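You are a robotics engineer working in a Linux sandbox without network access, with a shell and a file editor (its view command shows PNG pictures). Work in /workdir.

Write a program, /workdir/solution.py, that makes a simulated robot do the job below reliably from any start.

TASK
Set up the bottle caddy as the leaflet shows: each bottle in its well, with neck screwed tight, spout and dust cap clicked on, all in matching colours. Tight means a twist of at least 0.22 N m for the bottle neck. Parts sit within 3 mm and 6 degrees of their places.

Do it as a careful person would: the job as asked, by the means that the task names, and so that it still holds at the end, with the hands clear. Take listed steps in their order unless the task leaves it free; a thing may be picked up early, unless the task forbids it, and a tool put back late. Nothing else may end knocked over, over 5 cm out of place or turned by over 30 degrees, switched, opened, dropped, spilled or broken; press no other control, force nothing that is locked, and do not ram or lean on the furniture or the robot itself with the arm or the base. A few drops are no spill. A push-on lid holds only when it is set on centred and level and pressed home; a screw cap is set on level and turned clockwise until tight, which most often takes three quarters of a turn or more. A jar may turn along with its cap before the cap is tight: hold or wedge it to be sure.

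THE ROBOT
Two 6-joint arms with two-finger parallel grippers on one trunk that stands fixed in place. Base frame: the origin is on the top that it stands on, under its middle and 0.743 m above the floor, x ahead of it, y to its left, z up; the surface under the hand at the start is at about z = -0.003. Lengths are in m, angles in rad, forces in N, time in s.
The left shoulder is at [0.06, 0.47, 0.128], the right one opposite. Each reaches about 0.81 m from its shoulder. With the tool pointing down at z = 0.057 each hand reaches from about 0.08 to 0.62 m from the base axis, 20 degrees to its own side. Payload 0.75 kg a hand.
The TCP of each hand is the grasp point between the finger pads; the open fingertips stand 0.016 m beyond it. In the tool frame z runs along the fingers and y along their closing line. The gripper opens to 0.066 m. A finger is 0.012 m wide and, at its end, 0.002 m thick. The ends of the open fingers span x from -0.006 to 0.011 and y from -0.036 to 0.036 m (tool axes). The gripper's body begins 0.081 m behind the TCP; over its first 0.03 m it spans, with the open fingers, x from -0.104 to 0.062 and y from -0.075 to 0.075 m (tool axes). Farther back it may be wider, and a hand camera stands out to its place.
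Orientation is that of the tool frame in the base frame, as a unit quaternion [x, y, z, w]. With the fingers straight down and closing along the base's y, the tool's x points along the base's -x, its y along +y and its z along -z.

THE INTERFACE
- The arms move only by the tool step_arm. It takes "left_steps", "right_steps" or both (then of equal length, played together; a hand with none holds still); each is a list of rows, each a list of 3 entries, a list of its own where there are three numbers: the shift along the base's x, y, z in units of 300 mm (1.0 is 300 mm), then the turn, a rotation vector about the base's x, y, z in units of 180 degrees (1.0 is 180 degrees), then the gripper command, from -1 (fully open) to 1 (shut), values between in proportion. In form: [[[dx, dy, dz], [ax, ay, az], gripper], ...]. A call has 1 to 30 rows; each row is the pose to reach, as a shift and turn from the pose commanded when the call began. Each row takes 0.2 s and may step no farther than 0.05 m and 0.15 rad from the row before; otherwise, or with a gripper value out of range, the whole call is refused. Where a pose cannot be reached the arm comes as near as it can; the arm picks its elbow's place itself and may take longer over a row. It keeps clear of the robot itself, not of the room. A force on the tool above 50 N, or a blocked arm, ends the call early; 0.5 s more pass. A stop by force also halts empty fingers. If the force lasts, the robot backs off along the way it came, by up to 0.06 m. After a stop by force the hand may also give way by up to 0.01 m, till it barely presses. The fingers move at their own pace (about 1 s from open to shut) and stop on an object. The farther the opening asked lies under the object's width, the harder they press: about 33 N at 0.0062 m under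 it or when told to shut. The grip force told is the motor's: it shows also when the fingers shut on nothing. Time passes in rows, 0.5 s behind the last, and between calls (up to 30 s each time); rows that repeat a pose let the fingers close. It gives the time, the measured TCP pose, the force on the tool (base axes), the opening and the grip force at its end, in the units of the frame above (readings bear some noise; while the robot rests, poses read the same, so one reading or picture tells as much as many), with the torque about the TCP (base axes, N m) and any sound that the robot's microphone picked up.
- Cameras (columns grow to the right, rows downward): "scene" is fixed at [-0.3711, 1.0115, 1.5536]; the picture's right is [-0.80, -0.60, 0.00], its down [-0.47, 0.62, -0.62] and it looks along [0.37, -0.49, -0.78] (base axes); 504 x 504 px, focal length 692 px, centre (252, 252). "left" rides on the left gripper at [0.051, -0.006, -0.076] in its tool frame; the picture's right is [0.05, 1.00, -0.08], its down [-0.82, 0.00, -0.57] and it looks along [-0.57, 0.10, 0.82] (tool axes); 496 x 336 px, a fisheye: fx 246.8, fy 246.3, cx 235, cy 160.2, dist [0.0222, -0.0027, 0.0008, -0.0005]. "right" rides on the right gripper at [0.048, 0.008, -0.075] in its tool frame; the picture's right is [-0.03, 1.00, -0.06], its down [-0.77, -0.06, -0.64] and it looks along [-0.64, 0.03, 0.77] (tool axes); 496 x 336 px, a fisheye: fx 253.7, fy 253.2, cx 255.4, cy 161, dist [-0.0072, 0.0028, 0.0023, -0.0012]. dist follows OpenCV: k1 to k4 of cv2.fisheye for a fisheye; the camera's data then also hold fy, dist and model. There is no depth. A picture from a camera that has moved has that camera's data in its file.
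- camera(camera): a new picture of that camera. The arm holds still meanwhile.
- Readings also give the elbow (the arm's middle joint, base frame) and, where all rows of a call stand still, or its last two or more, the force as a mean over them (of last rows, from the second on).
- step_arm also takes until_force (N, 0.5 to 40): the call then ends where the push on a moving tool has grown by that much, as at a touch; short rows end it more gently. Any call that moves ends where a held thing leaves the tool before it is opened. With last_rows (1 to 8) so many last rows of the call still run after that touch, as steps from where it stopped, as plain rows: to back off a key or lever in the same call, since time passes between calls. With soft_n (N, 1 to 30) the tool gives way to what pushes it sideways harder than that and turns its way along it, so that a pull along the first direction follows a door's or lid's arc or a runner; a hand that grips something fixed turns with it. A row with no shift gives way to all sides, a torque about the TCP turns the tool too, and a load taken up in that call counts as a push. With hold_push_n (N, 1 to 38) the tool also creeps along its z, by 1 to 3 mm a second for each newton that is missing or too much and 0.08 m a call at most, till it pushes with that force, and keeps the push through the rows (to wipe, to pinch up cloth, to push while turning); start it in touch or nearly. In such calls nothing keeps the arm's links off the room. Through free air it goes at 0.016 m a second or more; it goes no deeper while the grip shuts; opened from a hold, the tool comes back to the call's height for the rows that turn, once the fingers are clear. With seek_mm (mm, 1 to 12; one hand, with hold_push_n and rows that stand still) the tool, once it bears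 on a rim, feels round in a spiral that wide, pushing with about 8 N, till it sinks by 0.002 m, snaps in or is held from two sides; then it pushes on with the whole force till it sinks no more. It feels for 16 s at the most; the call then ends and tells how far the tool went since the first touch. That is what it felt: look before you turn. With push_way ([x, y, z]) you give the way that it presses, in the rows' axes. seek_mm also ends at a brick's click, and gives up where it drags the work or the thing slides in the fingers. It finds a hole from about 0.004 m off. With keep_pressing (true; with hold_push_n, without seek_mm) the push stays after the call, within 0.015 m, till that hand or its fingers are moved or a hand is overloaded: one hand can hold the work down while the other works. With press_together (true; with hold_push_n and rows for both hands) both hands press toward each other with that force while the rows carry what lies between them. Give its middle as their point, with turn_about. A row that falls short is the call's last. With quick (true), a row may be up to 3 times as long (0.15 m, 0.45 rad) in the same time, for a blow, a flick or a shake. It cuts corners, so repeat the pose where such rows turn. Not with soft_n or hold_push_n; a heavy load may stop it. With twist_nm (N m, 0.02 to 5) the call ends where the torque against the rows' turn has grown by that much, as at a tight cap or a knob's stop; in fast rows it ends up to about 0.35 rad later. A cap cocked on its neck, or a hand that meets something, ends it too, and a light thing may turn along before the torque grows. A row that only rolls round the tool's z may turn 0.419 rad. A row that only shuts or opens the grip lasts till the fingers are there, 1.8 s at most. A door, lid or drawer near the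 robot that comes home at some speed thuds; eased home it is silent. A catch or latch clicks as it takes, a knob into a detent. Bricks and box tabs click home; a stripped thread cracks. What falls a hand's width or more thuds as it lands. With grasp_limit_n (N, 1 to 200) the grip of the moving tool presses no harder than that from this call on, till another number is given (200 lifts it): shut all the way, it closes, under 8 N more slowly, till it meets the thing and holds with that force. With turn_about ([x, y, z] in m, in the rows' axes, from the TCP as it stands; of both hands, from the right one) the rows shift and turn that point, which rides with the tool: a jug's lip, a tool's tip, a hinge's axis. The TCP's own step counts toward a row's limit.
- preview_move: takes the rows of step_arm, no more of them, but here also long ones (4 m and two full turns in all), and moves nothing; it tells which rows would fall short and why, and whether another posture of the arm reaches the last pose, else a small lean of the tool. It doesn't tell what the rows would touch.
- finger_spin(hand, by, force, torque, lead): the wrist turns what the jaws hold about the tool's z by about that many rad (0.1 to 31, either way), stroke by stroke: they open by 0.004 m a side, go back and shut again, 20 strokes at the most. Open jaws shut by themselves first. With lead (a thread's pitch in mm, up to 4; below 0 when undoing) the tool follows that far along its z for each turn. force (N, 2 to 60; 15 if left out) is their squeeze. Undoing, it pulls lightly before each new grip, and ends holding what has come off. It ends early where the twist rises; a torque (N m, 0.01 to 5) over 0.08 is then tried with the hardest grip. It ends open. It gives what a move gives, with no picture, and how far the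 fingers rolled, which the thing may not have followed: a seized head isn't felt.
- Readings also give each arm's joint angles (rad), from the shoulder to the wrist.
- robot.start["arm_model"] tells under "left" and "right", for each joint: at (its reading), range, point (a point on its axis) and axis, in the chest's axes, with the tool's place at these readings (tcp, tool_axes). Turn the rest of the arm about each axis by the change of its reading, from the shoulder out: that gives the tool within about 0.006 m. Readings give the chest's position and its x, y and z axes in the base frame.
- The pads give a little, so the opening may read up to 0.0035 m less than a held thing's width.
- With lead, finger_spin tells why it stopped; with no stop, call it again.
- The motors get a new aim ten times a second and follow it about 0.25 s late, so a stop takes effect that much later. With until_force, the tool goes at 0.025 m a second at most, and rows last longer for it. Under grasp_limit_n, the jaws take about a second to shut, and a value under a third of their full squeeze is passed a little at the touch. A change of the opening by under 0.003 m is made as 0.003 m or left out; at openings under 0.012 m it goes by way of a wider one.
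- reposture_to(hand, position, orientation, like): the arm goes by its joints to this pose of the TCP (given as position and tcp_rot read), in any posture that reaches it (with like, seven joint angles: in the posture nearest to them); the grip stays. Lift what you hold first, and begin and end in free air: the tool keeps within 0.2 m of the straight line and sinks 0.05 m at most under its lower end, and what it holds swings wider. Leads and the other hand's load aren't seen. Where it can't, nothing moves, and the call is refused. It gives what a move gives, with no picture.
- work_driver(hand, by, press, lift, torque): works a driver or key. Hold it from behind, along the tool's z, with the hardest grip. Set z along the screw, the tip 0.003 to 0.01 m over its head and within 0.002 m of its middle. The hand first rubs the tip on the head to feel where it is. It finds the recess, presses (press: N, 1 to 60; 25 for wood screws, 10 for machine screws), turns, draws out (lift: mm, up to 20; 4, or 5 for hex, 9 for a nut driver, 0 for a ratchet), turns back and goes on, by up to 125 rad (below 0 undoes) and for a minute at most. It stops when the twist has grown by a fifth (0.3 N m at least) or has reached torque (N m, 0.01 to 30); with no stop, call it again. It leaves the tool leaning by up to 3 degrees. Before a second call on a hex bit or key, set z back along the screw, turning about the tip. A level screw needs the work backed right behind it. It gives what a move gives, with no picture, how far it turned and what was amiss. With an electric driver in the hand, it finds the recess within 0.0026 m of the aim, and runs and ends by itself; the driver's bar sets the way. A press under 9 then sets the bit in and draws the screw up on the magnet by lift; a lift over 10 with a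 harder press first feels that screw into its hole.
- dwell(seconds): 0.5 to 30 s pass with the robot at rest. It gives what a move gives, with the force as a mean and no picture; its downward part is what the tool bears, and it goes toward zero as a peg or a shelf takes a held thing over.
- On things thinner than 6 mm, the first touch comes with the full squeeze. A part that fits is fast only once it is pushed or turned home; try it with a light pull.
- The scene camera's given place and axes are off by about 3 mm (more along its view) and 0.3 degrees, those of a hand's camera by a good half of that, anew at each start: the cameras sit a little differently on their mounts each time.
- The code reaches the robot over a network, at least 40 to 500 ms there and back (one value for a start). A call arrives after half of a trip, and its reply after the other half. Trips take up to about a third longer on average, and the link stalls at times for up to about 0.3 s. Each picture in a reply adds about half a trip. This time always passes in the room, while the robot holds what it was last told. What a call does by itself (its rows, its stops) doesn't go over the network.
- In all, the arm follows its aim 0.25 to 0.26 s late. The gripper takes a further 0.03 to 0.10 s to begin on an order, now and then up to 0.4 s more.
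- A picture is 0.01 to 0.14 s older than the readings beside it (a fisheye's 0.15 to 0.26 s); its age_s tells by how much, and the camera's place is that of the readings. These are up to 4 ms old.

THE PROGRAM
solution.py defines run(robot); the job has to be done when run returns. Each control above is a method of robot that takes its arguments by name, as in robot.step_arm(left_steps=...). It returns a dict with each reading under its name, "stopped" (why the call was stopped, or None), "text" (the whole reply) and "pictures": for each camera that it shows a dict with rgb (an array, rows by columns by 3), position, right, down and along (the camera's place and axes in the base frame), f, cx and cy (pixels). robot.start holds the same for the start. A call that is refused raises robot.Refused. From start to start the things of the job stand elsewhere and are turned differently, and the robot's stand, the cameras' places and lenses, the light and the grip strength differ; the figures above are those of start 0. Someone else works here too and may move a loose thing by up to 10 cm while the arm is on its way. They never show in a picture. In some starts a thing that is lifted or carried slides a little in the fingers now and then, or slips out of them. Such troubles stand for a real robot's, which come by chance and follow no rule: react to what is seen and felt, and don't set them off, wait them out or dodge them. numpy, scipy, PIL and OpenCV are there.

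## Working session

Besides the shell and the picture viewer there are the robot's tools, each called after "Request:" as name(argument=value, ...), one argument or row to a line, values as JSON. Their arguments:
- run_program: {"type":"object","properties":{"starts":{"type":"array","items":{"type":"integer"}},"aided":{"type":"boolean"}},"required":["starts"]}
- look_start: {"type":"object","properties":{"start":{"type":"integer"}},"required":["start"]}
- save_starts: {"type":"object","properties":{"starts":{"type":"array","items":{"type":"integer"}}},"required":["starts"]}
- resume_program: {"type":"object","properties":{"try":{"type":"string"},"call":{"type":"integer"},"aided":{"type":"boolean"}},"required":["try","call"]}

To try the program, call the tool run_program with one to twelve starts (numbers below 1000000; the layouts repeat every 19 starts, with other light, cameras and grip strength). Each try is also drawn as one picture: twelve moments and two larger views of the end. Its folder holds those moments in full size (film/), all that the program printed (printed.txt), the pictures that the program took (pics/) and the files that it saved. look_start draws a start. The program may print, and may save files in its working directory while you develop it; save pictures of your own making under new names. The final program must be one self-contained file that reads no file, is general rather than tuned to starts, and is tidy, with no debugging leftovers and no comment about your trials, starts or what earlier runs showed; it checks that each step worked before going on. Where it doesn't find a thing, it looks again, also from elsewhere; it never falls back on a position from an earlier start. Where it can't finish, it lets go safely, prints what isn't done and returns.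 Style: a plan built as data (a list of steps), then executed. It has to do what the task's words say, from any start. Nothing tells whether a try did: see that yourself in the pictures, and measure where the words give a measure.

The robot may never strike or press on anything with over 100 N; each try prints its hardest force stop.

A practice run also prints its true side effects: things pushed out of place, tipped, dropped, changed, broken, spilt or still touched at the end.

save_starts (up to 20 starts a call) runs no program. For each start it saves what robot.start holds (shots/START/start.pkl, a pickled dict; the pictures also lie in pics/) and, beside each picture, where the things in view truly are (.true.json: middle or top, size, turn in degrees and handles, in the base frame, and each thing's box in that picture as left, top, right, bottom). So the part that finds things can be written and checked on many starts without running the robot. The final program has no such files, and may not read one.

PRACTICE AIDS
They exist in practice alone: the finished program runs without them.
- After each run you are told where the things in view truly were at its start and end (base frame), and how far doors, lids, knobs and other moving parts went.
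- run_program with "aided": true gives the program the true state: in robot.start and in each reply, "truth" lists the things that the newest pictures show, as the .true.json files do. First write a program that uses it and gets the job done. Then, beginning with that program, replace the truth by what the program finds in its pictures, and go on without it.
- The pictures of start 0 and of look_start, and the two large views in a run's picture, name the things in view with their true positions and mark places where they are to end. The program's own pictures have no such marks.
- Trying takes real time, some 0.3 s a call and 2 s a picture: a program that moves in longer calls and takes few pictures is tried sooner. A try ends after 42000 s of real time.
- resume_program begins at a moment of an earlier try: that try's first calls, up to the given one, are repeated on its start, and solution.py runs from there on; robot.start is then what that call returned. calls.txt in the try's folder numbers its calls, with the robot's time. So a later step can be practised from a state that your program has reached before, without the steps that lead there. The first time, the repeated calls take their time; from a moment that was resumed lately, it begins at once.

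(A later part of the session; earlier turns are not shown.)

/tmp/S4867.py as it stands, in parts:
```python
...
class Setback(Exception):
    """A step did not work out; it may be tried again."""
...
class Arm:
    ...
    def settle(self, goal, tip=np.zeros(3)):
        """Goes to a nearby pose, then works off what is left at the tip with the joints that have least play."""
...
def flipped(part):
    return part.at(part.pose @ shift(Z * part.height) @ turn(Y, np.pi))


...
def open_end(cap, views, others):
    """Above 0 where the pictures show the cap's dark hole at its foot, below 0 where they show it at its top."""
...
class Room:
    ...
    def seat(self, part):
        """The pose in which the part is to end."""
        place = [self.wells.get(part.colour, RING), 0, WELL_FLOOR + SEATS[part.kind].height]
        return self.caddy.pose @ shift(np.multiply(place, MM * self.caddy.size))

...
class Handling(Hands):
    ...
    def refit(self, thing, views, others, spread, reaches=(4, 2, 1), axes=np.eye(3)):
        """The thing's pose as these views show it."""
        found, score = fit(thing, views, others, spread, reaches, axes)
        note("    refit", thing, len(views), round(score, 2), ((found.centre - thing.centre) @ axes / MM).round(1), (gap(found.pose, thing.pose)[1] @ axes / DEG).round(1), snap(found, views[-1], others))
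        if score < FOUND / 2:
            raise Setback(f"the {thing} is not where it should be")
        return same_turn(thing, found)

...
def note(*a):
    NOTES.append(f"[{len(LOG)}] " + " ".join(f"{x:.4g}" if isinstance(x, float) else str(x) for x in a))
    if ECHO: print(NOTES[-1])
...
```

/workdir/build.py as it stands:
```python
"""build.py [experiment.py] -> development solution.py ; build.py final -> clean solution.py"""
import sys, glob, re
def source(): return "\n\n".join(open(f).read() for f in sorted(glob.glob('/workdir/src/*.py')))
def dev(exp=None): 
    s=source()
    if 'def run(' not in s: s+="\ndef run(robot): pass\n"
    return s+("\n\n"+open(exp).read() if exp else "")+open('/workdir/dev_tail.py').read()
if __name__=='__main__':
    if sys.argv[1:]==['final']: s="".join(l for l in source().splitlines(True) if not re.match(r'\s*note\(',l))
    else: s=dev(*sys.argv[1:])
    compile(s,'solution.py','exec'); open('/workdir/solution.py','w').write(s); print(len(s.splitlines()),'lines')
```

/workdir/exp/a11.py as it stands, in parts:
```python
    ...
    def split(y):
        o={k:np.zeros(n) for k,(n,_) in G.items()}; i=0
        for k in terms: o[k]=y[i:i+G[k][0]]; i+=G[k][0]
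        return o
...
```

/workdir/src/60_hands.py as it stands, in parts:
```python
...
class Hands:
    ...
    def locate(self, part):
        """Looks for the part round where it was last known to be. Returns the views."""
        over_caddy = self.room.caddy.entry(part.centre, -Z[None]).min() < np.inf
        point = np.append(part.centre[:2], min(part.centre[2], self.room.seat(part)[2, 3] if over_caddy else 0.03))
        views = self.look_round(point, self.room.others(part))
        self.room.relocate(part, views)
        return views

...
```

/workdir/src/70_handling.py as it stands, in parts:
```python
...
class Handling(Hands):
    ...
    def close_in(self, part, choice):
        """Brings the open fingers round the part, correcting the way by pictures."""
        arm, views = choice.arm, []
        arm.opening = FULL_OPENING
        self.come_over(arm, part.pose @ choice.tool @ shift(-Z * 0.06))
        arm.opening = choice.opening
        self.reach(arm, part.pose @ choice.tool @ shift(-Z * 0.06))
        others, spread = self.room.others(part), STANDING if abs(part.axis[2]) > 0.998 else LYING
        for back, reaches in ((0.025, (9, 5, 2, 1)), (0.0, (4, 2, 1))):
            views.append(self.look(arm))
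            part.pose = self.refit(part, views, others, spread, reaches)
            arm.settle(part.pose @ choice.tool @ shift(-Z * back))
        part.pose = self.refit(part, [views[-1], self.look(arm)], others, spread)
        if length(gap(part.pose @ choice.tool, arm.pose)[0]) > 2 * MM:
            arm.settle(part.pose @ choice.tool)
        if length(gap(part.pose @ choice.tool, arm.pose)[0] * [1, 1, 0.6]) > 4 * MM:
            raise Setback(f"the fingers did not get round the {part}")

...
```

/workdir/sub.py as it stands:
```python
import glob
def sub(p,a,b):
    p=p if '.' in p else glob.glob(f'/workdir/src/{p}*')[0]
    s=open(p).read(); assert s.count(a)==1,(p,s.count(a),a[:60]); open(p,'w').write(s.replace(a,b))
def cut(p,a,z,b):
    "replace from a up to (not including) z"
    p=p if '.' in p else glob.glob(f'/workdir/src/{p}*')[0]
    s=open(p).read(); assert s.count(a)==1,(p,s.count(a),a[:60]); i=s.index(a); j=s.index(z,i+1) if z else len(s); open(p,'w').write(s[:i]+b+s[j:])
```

```bash
cd /workdir && grep "STEP\|choice\|clear" /tmp/dry0.txt | sed 's/^\[[0-9]*\] *//' | tr '\n' ' ' | sed 's/STEP/\n/g' | cut -c1-220; (./py exp/dry.py 1 2 3 4 2>&1 | tail -30 & ./py exp/dry.py 5 6 7 8 9 2>&1 | tail -30; wait)
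```

```text
 clear copper jigger  clear copper jigger 0.5111 5.812 
 clear green neck  
 clear orange neck  
 clear red neck  clear red neck 6.303 8.576 
 clear yellow neck  
 clear green spout  
 clear orange spout  clear orange spout 9.694 8.209 
 clear red spout  
 clear yellow spout  
 clear green cap  
 clear orange cap  
 clear red cap  
 clear yellow cap  
 insert green bottle None choice green bottle [0.3, 2.8] left 0 
 insert orange bottle None choice orange bottle [0.4, inf] left 0 
 insert red bottle None choice red bottle [0.3, inf] left 0 
 insert yellow bottle None choice yellow bottle [1.3, inf] left 15 
 insert green neck None choice green neck [inf, 4.6] right -38 
 tighten green neck None choice green neck [3.8] left 0 
 insert orange neck None choice orange neck [inf, 2.6] right -15 
 tighten orange neck None choice orange neck [3.9] left 0 
 insert red neck None choice red neck [9.5, 3.4] right -15 
 tighten red neck None choice red neck [3.9] right 0 
 insert yellow neck None choice yellow neck [3.5, 1.5] right -7 
 tighten yellow neck None choice yellow neck [3.9] right 0 
 insert green spout None choice green spout [inf, 3.6] right 52 
 click green spout None choice green spout [0.1, 15.2] left 0 
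 insert orange spout None choice orange spout [inf, 12.8, inf, 9.6] right -105 choice orange spout [inf, 7.5] right -105 choice orange spout [inf, 2.6] right 38 
 click orange spout None choice orange spout [0.2, 4.9] left 0 
 insert red spout None choice red spout [inf, 3.2] right 38 
 click red spout None choice red spout [1.4, 1.3] right -7 
 insert yellow spout None choice yellow spout [inf, 6.9] right 75 
 click yellow spout None choice yellow spout [5.6, 0.1] right 0 
 insert green cap None choice green cap [11.1, inf, 8.7, inf] left -90 choice green cap [14.5, 7.3] left -90 choice green cap [3.0, inf] left 45 
 click green cap None choice green cap [0.3, 18.0] left 0 
 insert orange cap None choice orange cap [3.8, 7.2] left 60 
 click orange cap None choice orange cap [0.5, 7.0] left 0 
 insert red cap None choice red cap [4.7, inf] left 45 
 click red cap None choice red cap [2.6, 2.5] right -15 
 insert yellow cap None choice yellow cap [7.9, inf] left 68 
 click yellow cap None choice yellow cap [7.7, 0.4] right 0 
 insert copper jigger None choice copper jigger [38.5, 1.3] right -15 
1 undone 0 sim 1667 cpu 42 calls 587 pics 254 takes 20
2 undone 0 sim 1709 cpu 107 calls 605 pics 262 takes 21
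3 undone 0 sim 1757 cpu 73 calls 619 pics 270 takes 22
4 undone 0 sim 1611 cpu 39 calls 570 pics 238 takes 18
5 undone 0 sim 1656 cpu 77 calls 585 pics 254 takes 20
6 undone 0 sim 1697 cpu 60 calls 591 pics 254 takes 20
insert red neck: there is no room to handle the red neck
insert red neck: there is no room to handle the red neck
insert red neck: there is no room to handle the red neck
insert red neck: there is no room to handle the red neck
insert red neck: there is no room to handle the red neck
insert red neck: there is no room to handle the red neck
7 undone 6 sim 1371 cpu 84 calls 472 pics 211 takes 15
8 undone 0 sim 1721 cpu 46 calls 607 pics 262 takes 21
insert orange cap: there is no room to handle the orange cap
insert orange cap: there is no room to handle the orange cap
insert orange cap: there is no room to handle the orange cap
insert orange cap: there is no room to handle the orange cap
insert orange cap: there is no room to handle the orange cap
insert orange cap: there is no room to handle the orange cap
9 undone 2 sim 1711 cpu 113 calls 593 pics 266 takes 20
```

```bash
cd /workdir && cat > /tmp/ed.py <<'E'
from sub import *
sub('70','''            part.pose = self.refit(part, views, others, spread, reaches)
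            arm.settle(''','''            part.pose = self.refit(part, views, others, spread, reaches)
            note("      open end", part.kind == "cap" and open_end(part, views, others))
            if part.kind == "cap" and part not in self.room.fitted and open_end(part, views, others) < -1:
                part.pose = flipped(part).pose
                raise Setback(f"the {part} lies the other way round")
            arm.settle(''')
E
PYTHONPATH=. python3 /tmp/ed.py; python3 build.py
```

```text
1790 lines
```

Request:
run_program(
  starts=[0,4,1],
  aided=true,
)

```text
start 0: the program ran to its end; ended at 2211 s after 1500 calls; force stops 2, the hardest at 61 N; side effects: none; picture: runs/025_start0/film.png
truly, at the start (base frame, m): lime bottle middle [0.436, 0.065, 0.051], turned 85.0 degrees; orange bottle middle [0.33, 0.37, 0.051], turned -161.0 degrees; hibiscus bottle middle [0.445, 0.364, 0.051], turned -136.0 degrees; agave bottle middle [0.391, 0.244, 0.051], turned -57.0 degrees; copper jigger middle [0.186, -0.244, 0.04], turned 82.0 degrees; bottle neck middle [0.235, -0.508, 0.02], turned 48.0 degrees; pour spout middle [0.509, -0.292, 0.009], turned -11.0 degrees; dust cap middle [0.348, 0.467, 0.004], turned 94.0 degrees; bottle neck middle [0.222, -0.303, 0.02], turned -142.0 degrees; pour spout middle [0.395, -0.142, 0.009], turned 1.0 degrees; dust cap middle [0.16, 0.051, 0.004], turned -116.0 degrees; bottle neck middle [0.423, -0.019, 0.02], turned 168.0 degrees; pour spout middle [0.301, -0.305, 0.009], turned -14.0 degrees; dust cap middle [0.508, 0.472, 0.004], turned 119.0 degrees; bottle neck middle [0.172, -0.09, 0.02], turned -154.0 degrees; dust cap middle [0.406, 0.486, 0.004], turned -166.0 degrees
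truly, at the end (base frame, m): lime bottle middle [0.321, 0.151, 0.069], turned 89.0 degrees; orange bottle middle [0.32, 0.071, 0.069], turned 179.0 degrees; hibiscus bottle middle [0.318, -0.008, 0.069], turned 89.0 degrees; agave bottle middle [0.316, -0.086, 0.069], turned -1.0 degrees; copper jigger middle [0.314, -0.16, 0.058], turned 27.0 degrees; bottle neck middle [0.321, 0.151, 0.135], turned -19.0 degrees; pour spout middle [0.321, 0.151, 0.173], turned -117.0 degrees; dust cap middle [0.409, 0.339, 0.004], turned -29.0 degrees; bottle neck middle [0.32, 0.071, 0.135], turned -113.0 degrees; pour spout middle [0.32, 0.071, 0.173], turned -69.0 degrees; dust cap middle [0.32, 0.071, 0.188], turned 170.0 degrees; bottle neck middle [0.318, -0.008, 0.135], turned -145.0 degrees; pour spout middle [0.318, -0.008, 0.173], turned -94.0 degrees; dust cap middle [0.318, -0.008, 0.188], turned 177.0 degrees; bottle neck middle [0.316, -0.086, 0.135], turned -75.0 degrees; pour spout middle [0.316, -0.086, 0.173], turned -61.0 degrees
click green cap: the green cap is not where it should be
insert red cap: the red cap lies the other way round
insert yellow cap: the yellow cap lies the other way round
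insert green cap: the green cap lies the other way round
insert red cap: the red cap lies the other way round
insert yellow cap: the left arm did not get there: stopped in row 5 (left hand): the force on the tool passed its limit at 61 N (the readings are from after the stop); the commanded pose is now the measured one
insert green cap: the green cap is not where it should be
insert yellow cap: the yellow cap lies the other way round
insert green cap: the green cap lies the other way round
insert yellow cap: the left arm did not get there: stopped in row 5 (left hand): the force on the tool passed its limit at 60 N (the readings are from after the stop); the commanded pose is now the measured one
insert green cap: the green cap lies the other way round
insert green cap: the green cap lies the other way round
Not done: insert green cap, click green cap

start 4: the program ran to its end; ended at 2822 s after 1648 calls; force stops 0; side effects: pb hibiscus cap was dropped, not set down; picture: runs/025_start4/film.png
truly, at the start (base frame, m): lime bottle middle [0.549, 0.468, 0.054], turned 155.0 degrees; orange bottle middle [0.447, 0.275, 0.054], turned 54.0 degrees; hibiscus bottle middle [0.589, 0.264, 0.054], turned -151.0 degrees; agave bottle middle [0.419, -0.002, 0.054], turned -9.0 degrees; copper jigger middle [0.182, -0.057, 0.043], turned 99.0 degrees; bottle neck middle [0.527, -0.433, 0.022], turned -64.0 degrees; pour spout middle [0.228, -0.474, 0.009], turned 11.0 degrees; dust cap middle [0.17, 0.253, 0.005], turned 85.0 degrees; bottle neck middle [0.275, -0.58, 0.022], turned -72.0 degrees; pour spout middle [0.31, -0.477, 0.01], turned -15.0 degrees; dust cap middle [0.303, 0.212, 0.005], turned 75.0 degrees; bottle neck middle [0.558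, -0.301, 0.022], turned -5.0 degrees; pour spout middle [0.323, -0.296, 0.01], turned 157.0 degrees; dust cap middle [0.538, 0.324, 0.005], turned 110.0 degrees; bottle neck middle [0.078, -0.284, 0.022], turned 168.0 degrees; pour spout middle [0.082, -0.218, 0.01], turned 177.0 degrees
truly, at the end (base frame, m): lime bottle middle [0.301, 0.128, 0.074], turned 178.0 degrees; orange bottle middle [0.299, 0.043, 0.074], turned -91.0 degrees; hibiscus bottle middle [0.298, -0.04, 0.074], turned 179.0 degrees; agave bottle middle [0.296, -0.125, 0.074], turned -2.0 degrees; copper jigger middle [0.293, -0.205, 0.063], turned 77.0 degrees; bottle neck middle [0.301, 0.128, 0.144], turned 116.0 degrees; pour spout middle [0.228, -0.474, 0.009], turned 11.0 degrees; dust cap middle [0.17, 0.253, 0.005], turned 85.0 degrees; bottle neck middle [0.299, 0.043, 0.144], turned -61.0 degrees; pour spout middle [0.299, 0.043, 0.185], turned -159.0 degrees; dust cap middle [0.299, 0.043, 0.201], turned -9.0 degrees; bottle neck middle [0.298, -0.04, 0.144], turned 128.0 degrees; pour spout middle [0.298, -0.04, 0.185], turned -54.0 degrees; bottle neck middle [0.296, -0.125, 0.144], turned 20.0 degrees; pour spout middle [0.296, -0.125, 0.185], turned -47.0 degrees; dust cap middle [0.195, 0.469, 0.005], turned -162.0 degrees
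insert green spout: the right arm did not get there: out of reach
insert green spout: the right arm did not get there: out of reach
insert green spout: the right arm did not get there: out of reach
insert green spout: the right arm did not get there: out of reach
insert green spout: the right arm did not get there: out of reach
insert green spout: the right arm did not get there: out of reach
insert orange cap: the orange cap lies the other way round
insert red cap: the red cap lies the other way round
insert yellow cap: the left arm did not get there: out of reach
click orange cap: the orange cap did not click
click red cap: the red cap is not where it should be
insert yellow cap: the left arm did not get there: out of reach
insert orange cap: the orange cap lies the other way round
insert red cap: the red cap does not sit right
insert yellow cap: the left arm did not get there: out of reach
insert red cap: the red cap is nowhere to be seen
insert yellow cap: the left arm did not get there: out of reach
insert red cap: the red cap is nowhere to be seen
insert yellow cap: the left arm did not get there: out of reach
insert red cap: the red cap is nowhere to be seen
insert yellow cap: the left arm did not get there: out of reach
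Not done: insert green spout, click green spout, insert green cap, click green cap, insert red cap, click red cap, insert yellow cap, click yellow cap

start 1: the program ran to its end; ended at 3914 s after 1909 calls; force stops 0; side effects: salt saucer was pushed out of place; picture: runs/025_start1/film.png
truly, at the start (base frame, m): lime bottle middle [0.463, 0.365, 0.047], turned -28.0 degrees; orange bottle middle [0.27, 0.185, 0.047], turned -76.0 degrees; hibiscus bottle middle [0.46, 0.147, 0.047], turned -166.0 degrees; agave bottle middle [0.409, 0.063, 0.047], turned 81.0 degrees; copper jigger middle [0.177, 0.031, 0.037], turned -11.0 degrees; bottle neck middle [0.54, -0.392, 0.019], turned 142.0 degrees; pour spout middle [0.337, -0.531, 0.008], turned 174.0 degrees; dust cap middle [0.184, 0.293, 0.004], turned 9.0 degrees; bottle neck middle [0.186, -0.434, 0.019], turned 110.0 degrees; pour spout middle [0.431, -0.183, 0.008], turned 9.0 degrees; dust cap middle [0.534, 0.453, 0.004], turned 165.0 degrees; bottle neck middle [0.137, -0.089, 0.019], turned 19.0 degrees; pour spout middle [0.292, -0.483, 0.008], turned 24.0 degrees; dust cap middle [0.596, 0.358, 0.004], turned 75.0 degrees; bottle neck middle [0.187, -0.202, 0.019], turned -73.0 degrees; pour spout middle [0.379, -0.338, 0.021], turned 162.0 degrees
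truly, at the end (base frame, m): lime bottle middle [0.322, 0.118, 0.064], turned 83.0 degrees; orange bottle middle [0.22, -0.437, 0.02], turned 15.0 degrees; hibiscus bottle middle [0.302, -0.026, 0.064], turned 172.0 degrees; agave bottle middle [0.293, -0.098, 0.064], turned -7.0 degrees; copper jigger middle [0.284, -0.165, 0.054], turned -25.0 degrees; bottle neck middle [0.322, 0.118, 0.124], turned 42.0 degrees; pour spout middle [0.322, 0.118, 0.16], turned -171.0 degrees; dust cap middle [0.222, 0.507, 0.004], turned -33.0 degrees; bottle neck middle [0.283, -0.421, 0.02], turned 105.0 degrees; pour spout middle [0.431, -0.183, 0.008], turned 9.0 degrees; dust cap middle [0.534, 0.453, 0.004], turned 165.0 degrees; bottle neck middle [0.302, -0.026, 0.124], turned -101.0 degrees; pour spout middle [0.302, -0.026, 0.16], turned 172.0 degrees; dust cap middle [0.496, 0.318, 0.004], turned -31.0 degrees; bottle neck middle [0.293, -0.098, 0.124], turned 66.0 degrees; pour spout middle [0.293, -0.098, 0.16], turned 90.0 degrees
tighten orange neck: the orange neck is not where it should be
insert orange neck: the fingers did not get round the orange neck
insert orange neck: the orange bottle is not where it should be
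insert orange neck: the orange neck is nowhere to be seen
insert orange neck: the orange neck is nowhere to be seen
insert orange neck: the orange neck is nowhere to be seen
insert green spout: the fingers did not get round the green spout
insert yellow spout: the yellow spout is not where it should be
insert green spout: the fingers did not get round the green spout
insert yellow spout: the yellow spout has been moved
click yellow spout: the yellow spout did not click
insert yellow spout: the yellow spout is not where it should be
insert green cap: the green cap lies the other way round
insert red cap: the red cap lies the other way round
insert yellow cap: the yellow cap is not in the hand
insert green cap: the green cap lies the other way round
insert red cap: the red cap lies the other way round
insert yellow cap: the yellow cap is not where it should be
insert green cap: the green cap lies the other way round
insert red cap: the red cap lies the other way round
insert green cap: the green cap lies the other way round
insert red cap: the red cap lies the other way round
insert green cap: the green cap lies the other way round
insert red cap: the red cap lies the other way round
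insert green cap: the green cap does not go in
insert red cap: the red cap lies the other way round
Not done: insert orange neck, tighten orange neck, insert orange spout, click orange spout, insert orange cap, click orange cap, insert green cap, click green cap, insert red cap, click red cap
```

```bash
cd /workdir; cat > nt.sh <<'E'
# nt.sh RUN from to [exclude]
awk -v a=$2 -v b=$3 '{n=substr($1,2)+0} n>=a && n<=b' runs/$1/notes.txt | grep -v "${4:-glide}" | sed 's/  */ /g; s/\[ /[/g; s/ \]/]/g' | cut -c1-260
E
grep -n "STEP\|SETBACK" runs/025_start0/notes.txt | grep -v "STEP clear" | sed 's/^[0-9]*://; s/checkpoint.*//; s/STEP //' | cut -c1-70 | tr '\n' ' '; tail -1 runs/025_start0/notes.txt
```

```text
[70] insert green bottle  [117] insert orange bottle  [156] insert red bottle  [203] insert yellow bottle  [275] insert green neck  [309] tighten green neck  [347] insert orange neck  [388] tighten orange neck  [433] insert red neck  [478] tighten red neck  [524] insert yellow neck  [554] tighten yellow neck  [600] insert green spout  [641] click green spout  [669] insert orange spout  [747] click orange spout  [778] insert red spout  [825] click red spout  [857] insert yellow spout  [895] click yellow spout  [919] insert green cap  [990] click green cap  [995] SETBACK click green cap the green cap is not where it should be [1003] insert orange cap  [1045] click orange cap  [1075] insert red cap  [1085] SETBACK insert red cap the red cap lies the other way round [1091] insert yellow cap  [1096] SETBACK insert yellow cap the yellow cap lies the other way rou [1103] insert green cap  [1107] SETBACK insert green cap the green cap lies the other way round [1115] insert red cap  [1119] SETBACK insert red cap the red cap lies the other way round [1127] insert yellow cap  [1131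] SETBACK insert yellow cap the left arm did not get there: stopp [1137] insert green cap  [1176] SETBACK insert green cap the green cap is not where it should b [1184] insert red cap  [1238] click red cap  [1275] insert yellow cap  [1279] SETBACK insert yellow cap the yellow cap lies the other way rou [1286] insert green cap  [1315] SETBACK insert green cap the green cap lies the other way round [1323] insert yellow cap  [1327] SETBACK insert yellow cap the left arm did not get there: stopp [1333] insert green cap  [1337] SETBACK insert green cap the green cap lies the other way round [1343] insert yellow cap  [1428] click yellow cap  [1450] insert green cap  [1456] SETBACK insert green cap the green cap lies the other way round [1463] insert copper jigger  [1500] real 2882 cpu 144.6
```

View /workdir/runs/025_start0/film.png

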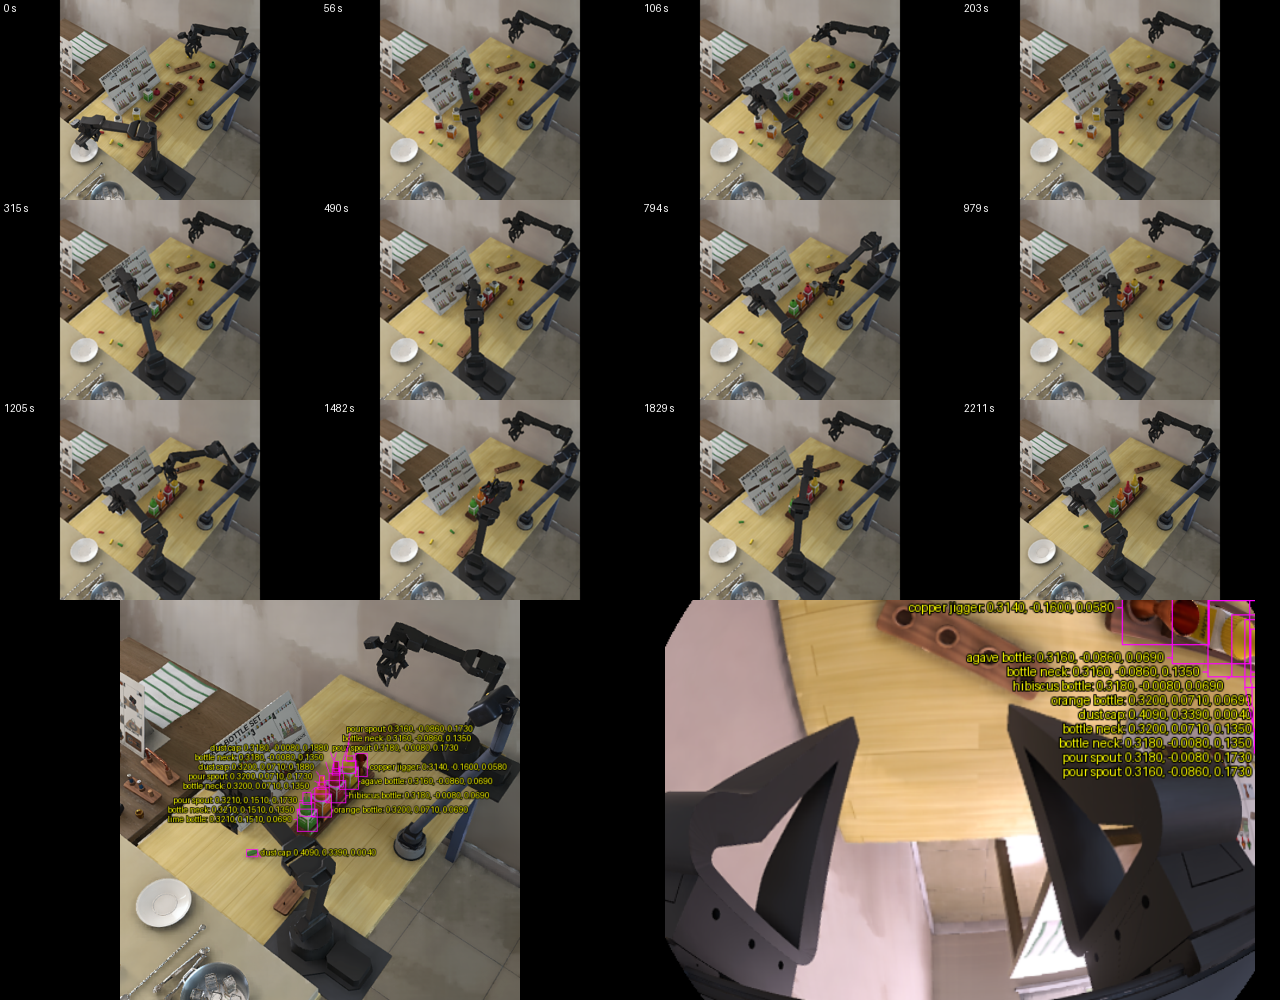

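```bash
cd /workdir && sh nt.sh 025_start0 70 117; sh nt.sh 025_start0 275 347 'glide\|open end'
```

```text
[70] None
[70] tips [3.1 2.3 -5.4] [-0. 0.5 0.1 -0.5]
[70] tips [1.7 -0.2 -3.9] [-0.1 -0.3 0. 0.3]
[70] calib 6716 1562 5223 0.2658 
[70] leaflet 15 13 428.7
[70] caddy [0.3153 0.0005 -0.0033] [0.0388 0.2136 -1.6962] 1.013 0.8087
[70] green bottle [0.4352 0.0662 0.0524] 7 0.7921
[70] found green bottle 0.7921 [0.4352 0.0662 0.0524] [-0.002 -0.0003 1.]
[70] orange bottle [0.3304 0.3712 0.0516] 7 0.8685
[70] found orange bottle 0.8685 [0.3304 0.3712 0.0516] [0.0033 -0.0122 0.9999]
[70] red bottle [0.4162 -0.0191 0.0514] 7 0.09295
[70] red bottle [0.2943 -0.0022 0.0507] 7 0.01501
[70] red bottle [0.4468 0.3648 0.0498] 7 0.5964
[70] found red bottle 0.5964 [0.4468 0.3648 0.0498] [-0.0131 -0.001 0.9999]
[70] yellow bottle [0.1734 -0.0857 0.0512] 7 0.2083
[70] yellow bottle [0.3917 0.2444 0.0521] 7 0.7615
[70] found yellow bottle 0.7615 [0.3917 0.2444 0.0521] [-0.0076 0.0108 0.9999]
[70] copper jigger [0.1833 -0.2417 0.0403] 7 0.7647
[70] found copper jigger 0.7647 [0.1833 -0.2417 0.0403] [0.0073 -0.0003 1.]
[70] green neck [0.3431 0.4601 0.0177] 7 0.0148
[70] green neck [0.508 -0.294 0.0203] 7 0.01332
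[70] green neck [0.2306 -0.5064 0.0195] 7 0.8039
[70] found green neck 0.8039 [0.2306 -0.5064 0.0195] [0.0104 0.005 0.9999]
[70] orange neck [0.3942 -0.1244 0.0194] 7 0.04794
[70] orange neck [0.1678 0.0513 0.0183] 7 0.01801
[70] orange neck [0.2189 -0.3016 0.0197] 4 0.8467
[70] found orange neck 0.8467 [0.2189 -0.3016 0.0197] [0.0044 0.0105 0.9999]
[70] red neck [0.4211 -0.0179 0.0189] 7 0.8133
[70] found red neck 0.8133 [0.4211 -0.0179 0.0189] [0.003 0.0012 1.]
[70] yellow neck [0.1693 -0.0873 0.0195] 7 0.7809
[70] found yellow neck 0.7809 [0.1693 -0.0873 0.0195] [-0.0023 0.0076 1.]
[70] green spout [0.5056 -0.2919 0.0074] 7 0.7969
[70] found green spout 0.7969 [0.5056 -0.2919 0.0074] [-0.9613 0.2756 0.0055]
[70] orange spout [0.3919 -0.1396 0.0069] 7 0.8009
[70] found orange spout 0.8009 [0.3919 -0.1396 0.0069] [-0.9213 -0.3883 -0.0214]
[70] red spout [0.2967 -0.3036 0.0084] 7 0.7304
[70] found red spout 0.7304 [0.2967 -0.3036 0.0084] [-0.2843 -0.958 0.0374]
[70] yellow spout [0.3951 0.5002 -0.0026] 7 0.291
[70] yellow spout [0.4345 -0.491 0.0086] 7 0.7502
[70] found yellow spout 0.7502 [0.4345 -0.491 0.0086] [-0.3281 -0.9446 0.0066]
[70] green cap [0.3483 0.4677 0.0024] 7 0.8923
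[70] found green cap 0.8923 [0.3483 0.4677 0.0024] [0.9963 0.0835 0.0177]
[70] orange cap [0.1599 0.0531 0.0033] 6 0.9059
[70] found orange cap 0.9059 [0.1599 0.0531 0.0033] [-0.9061 0.4231 -0.005]
[70] red cap [0.5147 0.4746 0.0024] 7 0.4194
[70] found red cap 0.4194 [0.5147 0.4746 0.0024] [-0.8931 -0.4488 -0.0303]
[70] yellow cap [0.4066 0.4854 0.0002] 7 0.6195
[70] found yellow cap 0.6195 [0.4066 0.4854 0.0002] [-0.2926 0.9555 -0.0369]
[70] red cap [0.5147 0.4746 0.0024] 7 0.4194
[70] found red cap 0.4194 [0.5147 0.4746 0.0024] [-0.8931 -0.4488 -0.0303]
[70] red cap [0.5147 0.4746 0.0024] 7 0.4194
[70] red cap [0.3006 -0.2909 0.0126] 7 0.2354
[70] red cap [0.5063 0.4709 0.0142] 7 0.3446
[70] red cap [0.4006 -0.015 0.0145] 7 0.0241
[70] red cap [0.5058 0.4707 0.0136] 7 0.3795
[70] found red cap 0.4194 [0.5147 0.4746 0.0024] [-0.8931 -0.4488 -0.0303]
[70] peg rack 0.708 [0.2041 0.3479 0.012]
[70] peg rack 0.7213 [0.204 0.3474 0.0124]
[70] peg rack 0.7218 [0.204 0.3474 0.0124]
[70] socket rack 0.5755 [0.3801 -0.3703 0.0065]
[70] socket rack 0.5779 [0.3801 -0.3703 0.0065]
[70] socket rack 0.5778 [0.3801 -0.3703 0.0065]
[70] [[129. 1. 0. 8.]
[70] None [-0.0004 0.0016 -0.0031] {'green': np.int64(-150), 'orange': np.int64(-72), 'red': np.int64(6), 'yellow': np.int64(84)}
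[70] STEP clear copper jigger 
[70] clear copper jigger 0.5163 5.806
[70] STEP clear green neck 
[70] STEP clear orange neck 
[70] STEP clear red neck 
[70] clear red neck 6.538 8.747
[70] STEP clear yellow neck 
[70] STEP clear green spout 
[70] STEP clear orange spout 
[70] clear orange spout 8.894 8.343
[70] STEP clear red spout 
[70] STEP clear yellow spout 
[70] STEP clear green cap 
[70] STEP clear orange cap 
[70] STEP clear red cap 
[70] STEP clear yellow cap 
[70] STEP insert green bottle checkpoint 70
[70] choice green bottle [0.4, 2.8] left 0
[76] refit green bottle 1 0.85 [-0.3 -0.1 -1.4] [-0. 0.1 0.4] #0
[76] open end False
[79] settle 2 [0.1 0.4 1.4]
[80] refit green bottle 2 0.87 [-0.1 -0. -0.2] [-0. 0.1 0.1] #1
[80] open end False
[84] settle 2 [-0.2 -0.4 0.4]
[85] refit green bottle 2 0.51 [0. -0.1 -1.2] [-0. -0.1 0.4] #2
[86] took green bottle 47.4 48.3 33.0 0 [0.8 -0.8 -0.1]
[88] hold green bottle 0.73 [-1. 0.2 0.6] [0.1 -0.5 -0.] #3
[92] hold green bottle 0.82 [0.1 0. -0.6] [0. 0.1 0.] #4
[92] refit walnut caddy 1 0.7 [0.3 -0.2 -0.2] [-0. 0. 0.1] #5
[94] settle 1 [0.6 0.3 0.4]
[95] hold green bottle 0.84 [0. -0. -0.3] [0. 0. 0.1] #6
[95] refit walnut caddy 1 0.66 [-0.6 -0.8 0.1] [-0.1 0. -0.1] #7
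[99] settle 2 [1.3 -0.3 1.8]
[100] hold green bottle 0.78 [-0. -0. 0.7] [-0.1 -0. 0.] #8
[100] refit walnut caddy 1 0.66 [0.9 0.2 -0.2] [-0. 0. 0.5] #9
[104] settle 2 [1.7 0.6 1.]
[105] lower 28 [-1.6 -1.2 29.3] [-0.7 1.2 1.5]
[106] lower 24 [-1.1 -1.8 27.5] [0.2 -0.3 2.9]
[107] lower 20 [0.1 -0.4 23.9] [-1.6 1.2 4.7]
[108] lower 16 [0.8 -0.1 19.4] [1.2 1. 3.]
[109] lower 12 [1. 0.1 14.8] [0.2 2. 3.6]
[110] lower 8 [0.4 0.2 10.8] [0.2 1.2 2.3]
[111] lower 4 [0.8 -0.2 7.3] [0.4 1. 3.1]
[112] lower 0 [0.8 -0.1 3.4] [0.8 1.5 3.1]
[113] in 0.4028 ([('bottle', [321, 150, 70], 0)], array([320.3, 151.4, 68.9]))
[116] refit walnut caddy 1 0.64 [0.3 -0.7 -0.1] [-0. 0. 0.3] #10
[116] refit green bottle 1 0.83 [0.7 -0.2 -1.2] [-0.1 -0.7 -0.1] #11
[117] seated [0.6 -0.2 -1.5] 0.4761 ([('bottle', [321, 150, 69], 0)], array([320.2, 151.4, 67.3]))
[117] STEP insert orange bottle checkpoint 117
[117] choice orange bottle [0.4, inf] left 0
[275] seated [1.8 -3.1 2.3] 1.507 ([('bottle', [316, -87, 69], 0)], array([314.6, -86.8, 70.]))
[275] STEP insert green neck checkpoint 275
[275] choice green neck [inf, 4.5] right -38
[280] refit green neck 1 0.79 [-1. -1.5 -0.] [-0. -0. -0.2] #57
[281] settle 0 [0.5 -0.2 1.4]
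[282] refit green neck 2 0.74 [0.3 0.4 0.7] [-0. -0. 2.7] #58
[283] settle 0 [-0.2 0.7 0.4]
[284] refit green neck 2 0.69 [0.1 -0.2 0.] [-0. -0. -0.4] #59
[285] took green neck 46.4 48.6 32.7 2.147 [3.9 1.1 0.5]
[287] hold green neck 0.69 [0.3 -0.2 -1.8] [0. 2.2 -0.] #60
[292] hold green neck 0.63 [-0.1 -0.1 0.5] [0. -1.4 -0.] #61
[292] refit green bottle 1 0.38 [-0.3 0.2 -0.7] [-0. 0. 1.1] #62
[294] settle 1 [0.4 0.4 -0.6]
[295] hold green neck 0.6 [0.1 -0. 0.1] [0. -1.4 -0.] #63
[295] refit green bottle 1 0.38 [-0.2 -0.7 1.] [-0. -0. 0.6] #64
[296] settle 0 [-0.1 -0. -0.1]
[297] hold green neck 0.64 [0. -0. 0.] [0. 0.8 -0.] #65
[297] refit green bottle 1 0.45 [-0.4 -0.5 -0.7] [0. -0. 0.9] #66
[301] settle 2 [-0.2 -0.1 4.5]
[302] lower 8 [0.8 0. 7.8] [8.2 19.7 1.8]
[303] lower 4 [0.2 -0.5 4.9] [1.2 3.1 -3.8]
[304] lower 0 [0.1 -0.8 5.3] [6.8 15.4 5.2]
[305] in 2.266 ([('bottle', [320, 149, 69], 1), ('neck', [320, 148, 142], 1)], array([319.5, 150.5, 142.8]))
[308] refit green bottle 1 0.85 [-1.4 -0.6 2.8] [-0. 0. 0.4] #67
[308] refit green neck 1 0.78 [0.3 1.5 0.8] [0.1 0.1 -0.1] #68
[309] seated [0.8 1.1 3.8] 0.2931 ([('bottle', [321, 150, 69], 0), ('neck', [321, 150, 142], 0)], array([319.8, 152.8, 141.3]))
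[309] STEP tighten green neck checkpoint 309
[309] choice green neck [3.7] left 0
[314] refit green neck 1 0.76 [0.2 -0.5 -2.8] [0. -0. -0.8] #69
[315] settle 0 [-0. -0.3 -0.6]
[316] refit green neck 2 0.77 [-0.2 0.5 -0.5] [0. -0. 0.6] #70
[317] settle 0 [-0.4 0.5 0.2]
[318] refit green neck 2 0.69 [0.2 -0.3 0.9] [0. -0. 0.7] #71
[321] stroke 3.925 3.927 0.04059 47.4 [-0.1 -0.7 -4.1]
[326] refit green neck 1 0.66 [-0.1 0.2 0.6] [0. -0. 0.6] #72
[327] settle 0 [-0.1 -0.5 1.3]
[330] stroke 3.925 3.927 0.04191 46.7 [0. -1. -3.2]
[335] refit green neck 1 0.63 [-0.3 0.7 -0.1] [0. -0. 0.] #73
[336] settle 0 [0.2 -0.2 0.1]
[339] robot: step_arm ['stopped in row 5 (left hand): the torque grew by the amount asked; the commanded pose is now the measured one']
[340] stroke 3.021 3.927 -0.03574 47.4 [1.6 -1.9 -2.]
[341] inch 3.07 0.3272 47.4
[342] inch 3.076 0.624 47.4
[346] refit green bottle 1 0.87 [0.1 -0.3 -0.3] [-0. -0. -0.7] #74
[346] refit green neck 1 0.67 [0.6 -2. -0.4] [-0.7 0.1 -0.1] #75
[347] seated [-0.1 -0.4 -2.5] 0.7193 ([('bottle', [321, 151, 69], 0), ('neck', [321, 151, 135], 0)], array([320.3, 151.5, 132.]))
[347] STEP insert orange neck checkpoint 347
[347] choice orange neck [inf, 2.8] right -15
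```

```bash
cd /workdir && cat > exp/sm.py <<'E'
"compact per-step summary: sm.py RUN [kinds] [lo hi]"
import sys,re
run=sys.argv[1]; kinds=sys.argv[2] if len(sys.argv)>2 else '.'; lo,hi=map(int,sys.argv[3:5]) if len(sys.argv)>3 else (0,10**9)
out=''; on=False
num=lambda s:[float(x) for x in re.findall(r'-?\d+\.?\d*(?:e-?\d+)?',s)]
for l in open(f'/workdir/runs/{run}/notes.txt'):
    m=re.match(r'\[(\d+)\]\s*(\S+)\s*(.*)',l)
    if not m: continue
    n,k,r=int(m[1]),m[2],m[3]
    if not lo<=n<=hi: continue
    if k=='STEP':
        on=bool(re.search(kinds,r)); head=f"\n{n} {' '.join(w[:6] for w in r.split()[:3])}:"; continue
    if not on: continue
    v=num(r); s=''
    if k=='choice': s=f" {r.split()[-2][0].upper()}{r.split()[-1]}({min(v[:-1] or [99]):.0f})"
    if k=='took': s=f" took{v[0]:.1f}"
    if k=='in': s=f" in{v[0]:.1f}"
    if k=='seated': s=f" seat({v[0]:.1f},{v[1]:.1f},{v[2]:.1f};{v[3]:.0f})"
    if k=='stroke': s=f" s{v[0]:.1f}/{v[2]:.2f}"
    if k=='inch': s=f" i{v[1]:.2f}"
    if k=='push': out=re.sub(r' p\([^)]*\)$','',out); s=f" p({v[0]:.0f},{v[1]:.0f},{v[2]:.0f};{v[5]:.0f}N)"
    if k=='clicked': s=' '+r.split()[0]
    if k=='SETBACK': s=f" !{n} "+' '.join(r.split()[6:])[:40]
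    if k=='relocate': s=' reloc'+re.search(r'\[.*?\]',r)[0].replace(' ','')
    if s: out+=head+s; head=''
print(out.strip())
E
for r in 0 4 1; do echo == $r; python3 exp/sm.py 025_start$r 'bottle|neck|spout|jigger'; done
```

```text
== 0
70 insert green bottle: L0(0) took47.4 in0.4 seat(0.6,-0.2,-1.5;0)
117 insert orange bottle: L0(0) took47.4 in0.5 seat(1.1,-0.5,0.1;0)
156 insert red bottle: L0(0) took47.4 in1.0 seat(-0.0,0.3,1.1;0)
203 insert yellow bottle: L15(2) reloc[0.81,0.0] took47.4 in23.0 in5.5 seat(1.8,-3.1,2.3;2)
275 insert green neck: R-38(4) took46.4 in2.3 seat(0.8,1.1,3.8;0)
309 tighte green neck: L0(4) s3.9/0.04 s3.9/0.04 s3.0/-0.04 i0.33 i0.62 seat(-0.1,-0.4,-2.5;1)
347 insert orange neck: R-15(3) took46.4 in-2.2 seat(0.6,0.1,5.2;1)
388 tighte orange neck: L0(4) s3.9/0.06 s3.9/0.04 s3.0/-0.03 i0.53 seat(-0.0,-0.6,-3.0;1)
433 insert red neck: R-15(4) took47.7 in-0.1 seat(0.1,-0.1,5.2;2)
478 tighte red neck: R0(4) s3.9/0.05 s3.9/0.06 s3.0/-0.01 i0.69 seat(0.6,-0.1,-2.2;0)
524 insert yellow neck: R-7(2) took47.4 in-0.3 seat(-0.0,0.1,5.6;1)
554 tighte yellow neck: R0(4) s3.9/0.11 s3.9/0.09 s3.0/0.02 i0.70 seat(1.0,-0.9,-2.9;1)
600 insert green spout: R45(3) took22.7 in3.5 seat(0.1,0.4,1.8;1)
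641 click green spout: L0(0) p(0,0,-4;32N) True
669 insert orange spout: R-105(9) took23.0 R-105(8) R38(2) took23.0 in1.9 seat(-0.4,0.7,2.1;1)
747 click orange spout: L0(0) p(-0,-0,-7;25N) True
778 insert red spout: R38(3) took23.0 in2.6 seat(-1.2,-0.0,3.2;1)
825 click red spout: R-7(1) p(-0,1,-4;26N) True
857 insert yellow spout: R75(7) took23.0 in0.9 seat(1.4,-0.8,2.0;0)
895 click yellow spout: R0(0) p(1,0,-5;30N) True
1463 insert copper jigger: R-15(2) took40.6 in-1.5 seat(0.7,-1.7,-0.6;1)
== 4
102 insert green bottle: L0(0) took51.0 in-0.7 seat(0.1,0.8,-1.2;0)
152 insert orange bottle: L0(0) took51.0 in0.8 seat(-0.2,0.7,0.8;0)
188 insert red bottle: L7(1) reloc[0.82,0.0] took51.0 in1.4 seat(-0.5,-0.2,-0.5;1)
238 insert yellow bottle: R7(1) reloc[0.81,0.0] took51.0 in1.0 seat(1.4,-0.2,1.9;0)
291 insert green neck: R-30(3) took50.7 in-2.3 seat(0.2,0.4,3.5;1)
329 tighte green neck: L0(4) s3.9/0.07 s3.9/0.03 s1.5/-0.02 i0.33 i0.35 i0.38 seat(-0.1,-0.0,-2.6;1)
368 insert orange neck: R-38(5) took51.2 in-0.7 seat(0.5,-0.5,5.1;1)
406 tighte orange neck: L0(4) s3.9/0.04 s3.9/0.05 s1.5/-0.01 i0.31 i0.37 i0.40 seat(-0.1,-0.3,-2.7;1)
454 insert red neck: R-15(2) took50.7 in-1.2 seat(0.1,0.1,4.2;1)
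497 tighte red neck: R0(4) s3.9/0.06 s3.9/0.05 s1.5/-0.01 i0.33 i0.37 i0.38 i0.30 i0.39 seat(0.3,1.0,-2.1;0)
545 insert yellow neck: R-7(2) took50.7 in-1.9 seat(0.1,0.2,5.3;2)
581 tighte yellow neck: R0(4) s3.9/0.05 s3.9/0.04 s1.5/0.05 i0.32 i0.33 i0.31 i0.43 seat(0.4,0.7,-1.9;1)
625 insert green spout: R68(7) !636 did not get there: out of reach reloc[0.85,0.0]
642 insert orange spout: R68(6) took24.7 in10.6 in1.9 seat(-1.1,-1.1,2.0;0)
704 click orange spout: L0(0) p(0,0,-6;22N) True
734 insert red spout: R45(2) took24.4 in2.0 seat(0.8,-0.7,3.0;0)
776 click red spout: R0(0) p(0,-0,-5;32N) True
805 insert yellow spout: R45(4) took24.4 in0.1 seat(0.5,-0.0,2.5;0)
852 click yellow spout: R0(0) p(-0,-0,-6;23N) True
878 insert green spout: R68(11) !886 did not get there: out of reach reloc[0.81,0.0]
892 insert green spout: R68(15) !903 did not get there: out of reach reloc[0.79,0.0]
911 insert green spout: R68(19) !923 did not get there: out of reach reloc[0.8,0.0]
930 insert green spout: R-135(19) !934 did not get there: out of reach reloc[0.75,0.0]
940 insert green spout: R68(19) !948 did not get there: out of reach reloc[0.79,0.0]
1613 insert copper jigger: R-7(1) took44.5 in-1.9 seat(1.5,-0.7,-2.0;0)
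== 1
70 insert green bottle: L0(0) took43.5 in0.7 seat(0.5,-0.2,-1.2;0)
110 insert orange bottle: L0(0) took43.5 in18.4 in0.4 seat(0.4,-0.6,-0.2;0)
172 insert red bottle: L0(0) took43.5 in1.9 seat(1.1,-0.4,1.8;0)
211 insert yellow bottle: L15(2) reloc[0.84,0.0] took43.8 in29.7 in0.6 seat(0.8,-1.4,1.3;2)
283 insert green neck: R-30(4) took43.8 in6.7 in-3.6 seat(-0.0,0.6,2.0;1)
335 tighte green neck: L0(4) s3.9/0.08 s3.9/0.16 s0.2/-0.04 i0.26 i0.37 i0.36 i0.42 seat(0.3,0.7,-3.0;1)
377 insert orange neck: R38(19) took42.9 R35(7) R-7(1) took43.8 in-3.1 seat(-1.6,-0.4,6.0;1)
438 tighte orange neck: L0(4) !443 is not where it should be reloc[0.01,0.0,0.39]
450 insert red neck: L-7(2) took42.6 in-1.5 seat(-0.2,0.1,3.5;2)
487 tighte red neck: R0(4) s3.9/0.06 s3.9/0.13 s0.4/0.03 i0.48 seat(-0.7,0.3,-2.3;1)
533 insert yellow neck: R-7(2) took43.8 in-2.9 seat(0.1,0.4,2.3;1)
564 tighte yellow neck: R0(4) s3.9/0.00 s3.9/0.15 s0.2/-0.04 i0.31 i0.32 i0.32 i0.33 i0.57 seat(-0.9,0.5,-3.0;1)
608 insert orange neck: R68(22) !626 not get round the orange neck reloc[0.07,0.0,0.6]
633 insert orange neck: R68(21) took43.8 R67(19) in21.4 in18.5 !692 is not where it should be R75(1007875) R75(1007875) R75(1007875) reloc[0.01,0.01,0.1]
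701 insert orange neck: !769 is nowhere to be seen R75(1007875) R75(1007875) R75(1007875) reloc[0.0,0.0,0.0]
769 insert orange neck: !837 is nowhere to be seen R75(1007875) R75(1007875) R75(1007875) reloc[0.0,0.0,0.0]
837 insert orange neck: !905 is nowhere to be seen R75(114256) R75(114256) R75(114256) reloc[0.0,0.0,0.0]
905 insert green spout: R-90(8) took21.1 R-91(8) R38(2) !944 not get round the green spout reloc[0.67,0.0]
951 insert red spout: R60(5) took20.8 in-0.3 seat(-0.4,-0.0,1.2;0)
996 click red spout: R0(0) p(0,0,2;12N) True
1022 insert yellow spout: R60(13) !1102 is not where it should be reloc[0.0,0.0,0.77]
1108 insert green spout: R-105(17) !1125 not get round the green spout reloc[0.6,0.0]
1131 insert yellow spout: R-105(16) reloc[0.16,0.0,0.72] !1139 has been moved reloc[0.64,0.0]
1145 insert green spout: R90(11) took21.1 R90(8) R38(2) took21.1 in2.0 seat(1.4,-0.1,2.9;1)
1205 click green spout: L0(0) p(-1,-1,-3;9N) True
1227 insert yellow spout: R52(4) took21.1 in1.6 seat(3.5,-2.3,4.3;0)
1266 click yellow spout: R0(0) p(0,1,-3;42N) False !1305 did not click reloc[0.3,0.2,0.0] seat(5.0,-3.8,0.2;7)
1312 insert yellow spout: R0(4) took19.5 in1.7 !1356 is not where it should be reloc[0.16,0.16,0.66]
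1362 insert yellow spout: R-120(22) took21.1 R-110(8) R38(2) took21.1 in1.3 seat(0.8,0.5,1.8;1)
1431 click yellow spout: R0(0) p(0,1,-2;6N) True
1873 insert copper jigger: R-15(1) took37.4 in0.0 seat(0.5,-0.6,-0.7;1) L-1(6278) L-1(6278) L-1(6278)
```

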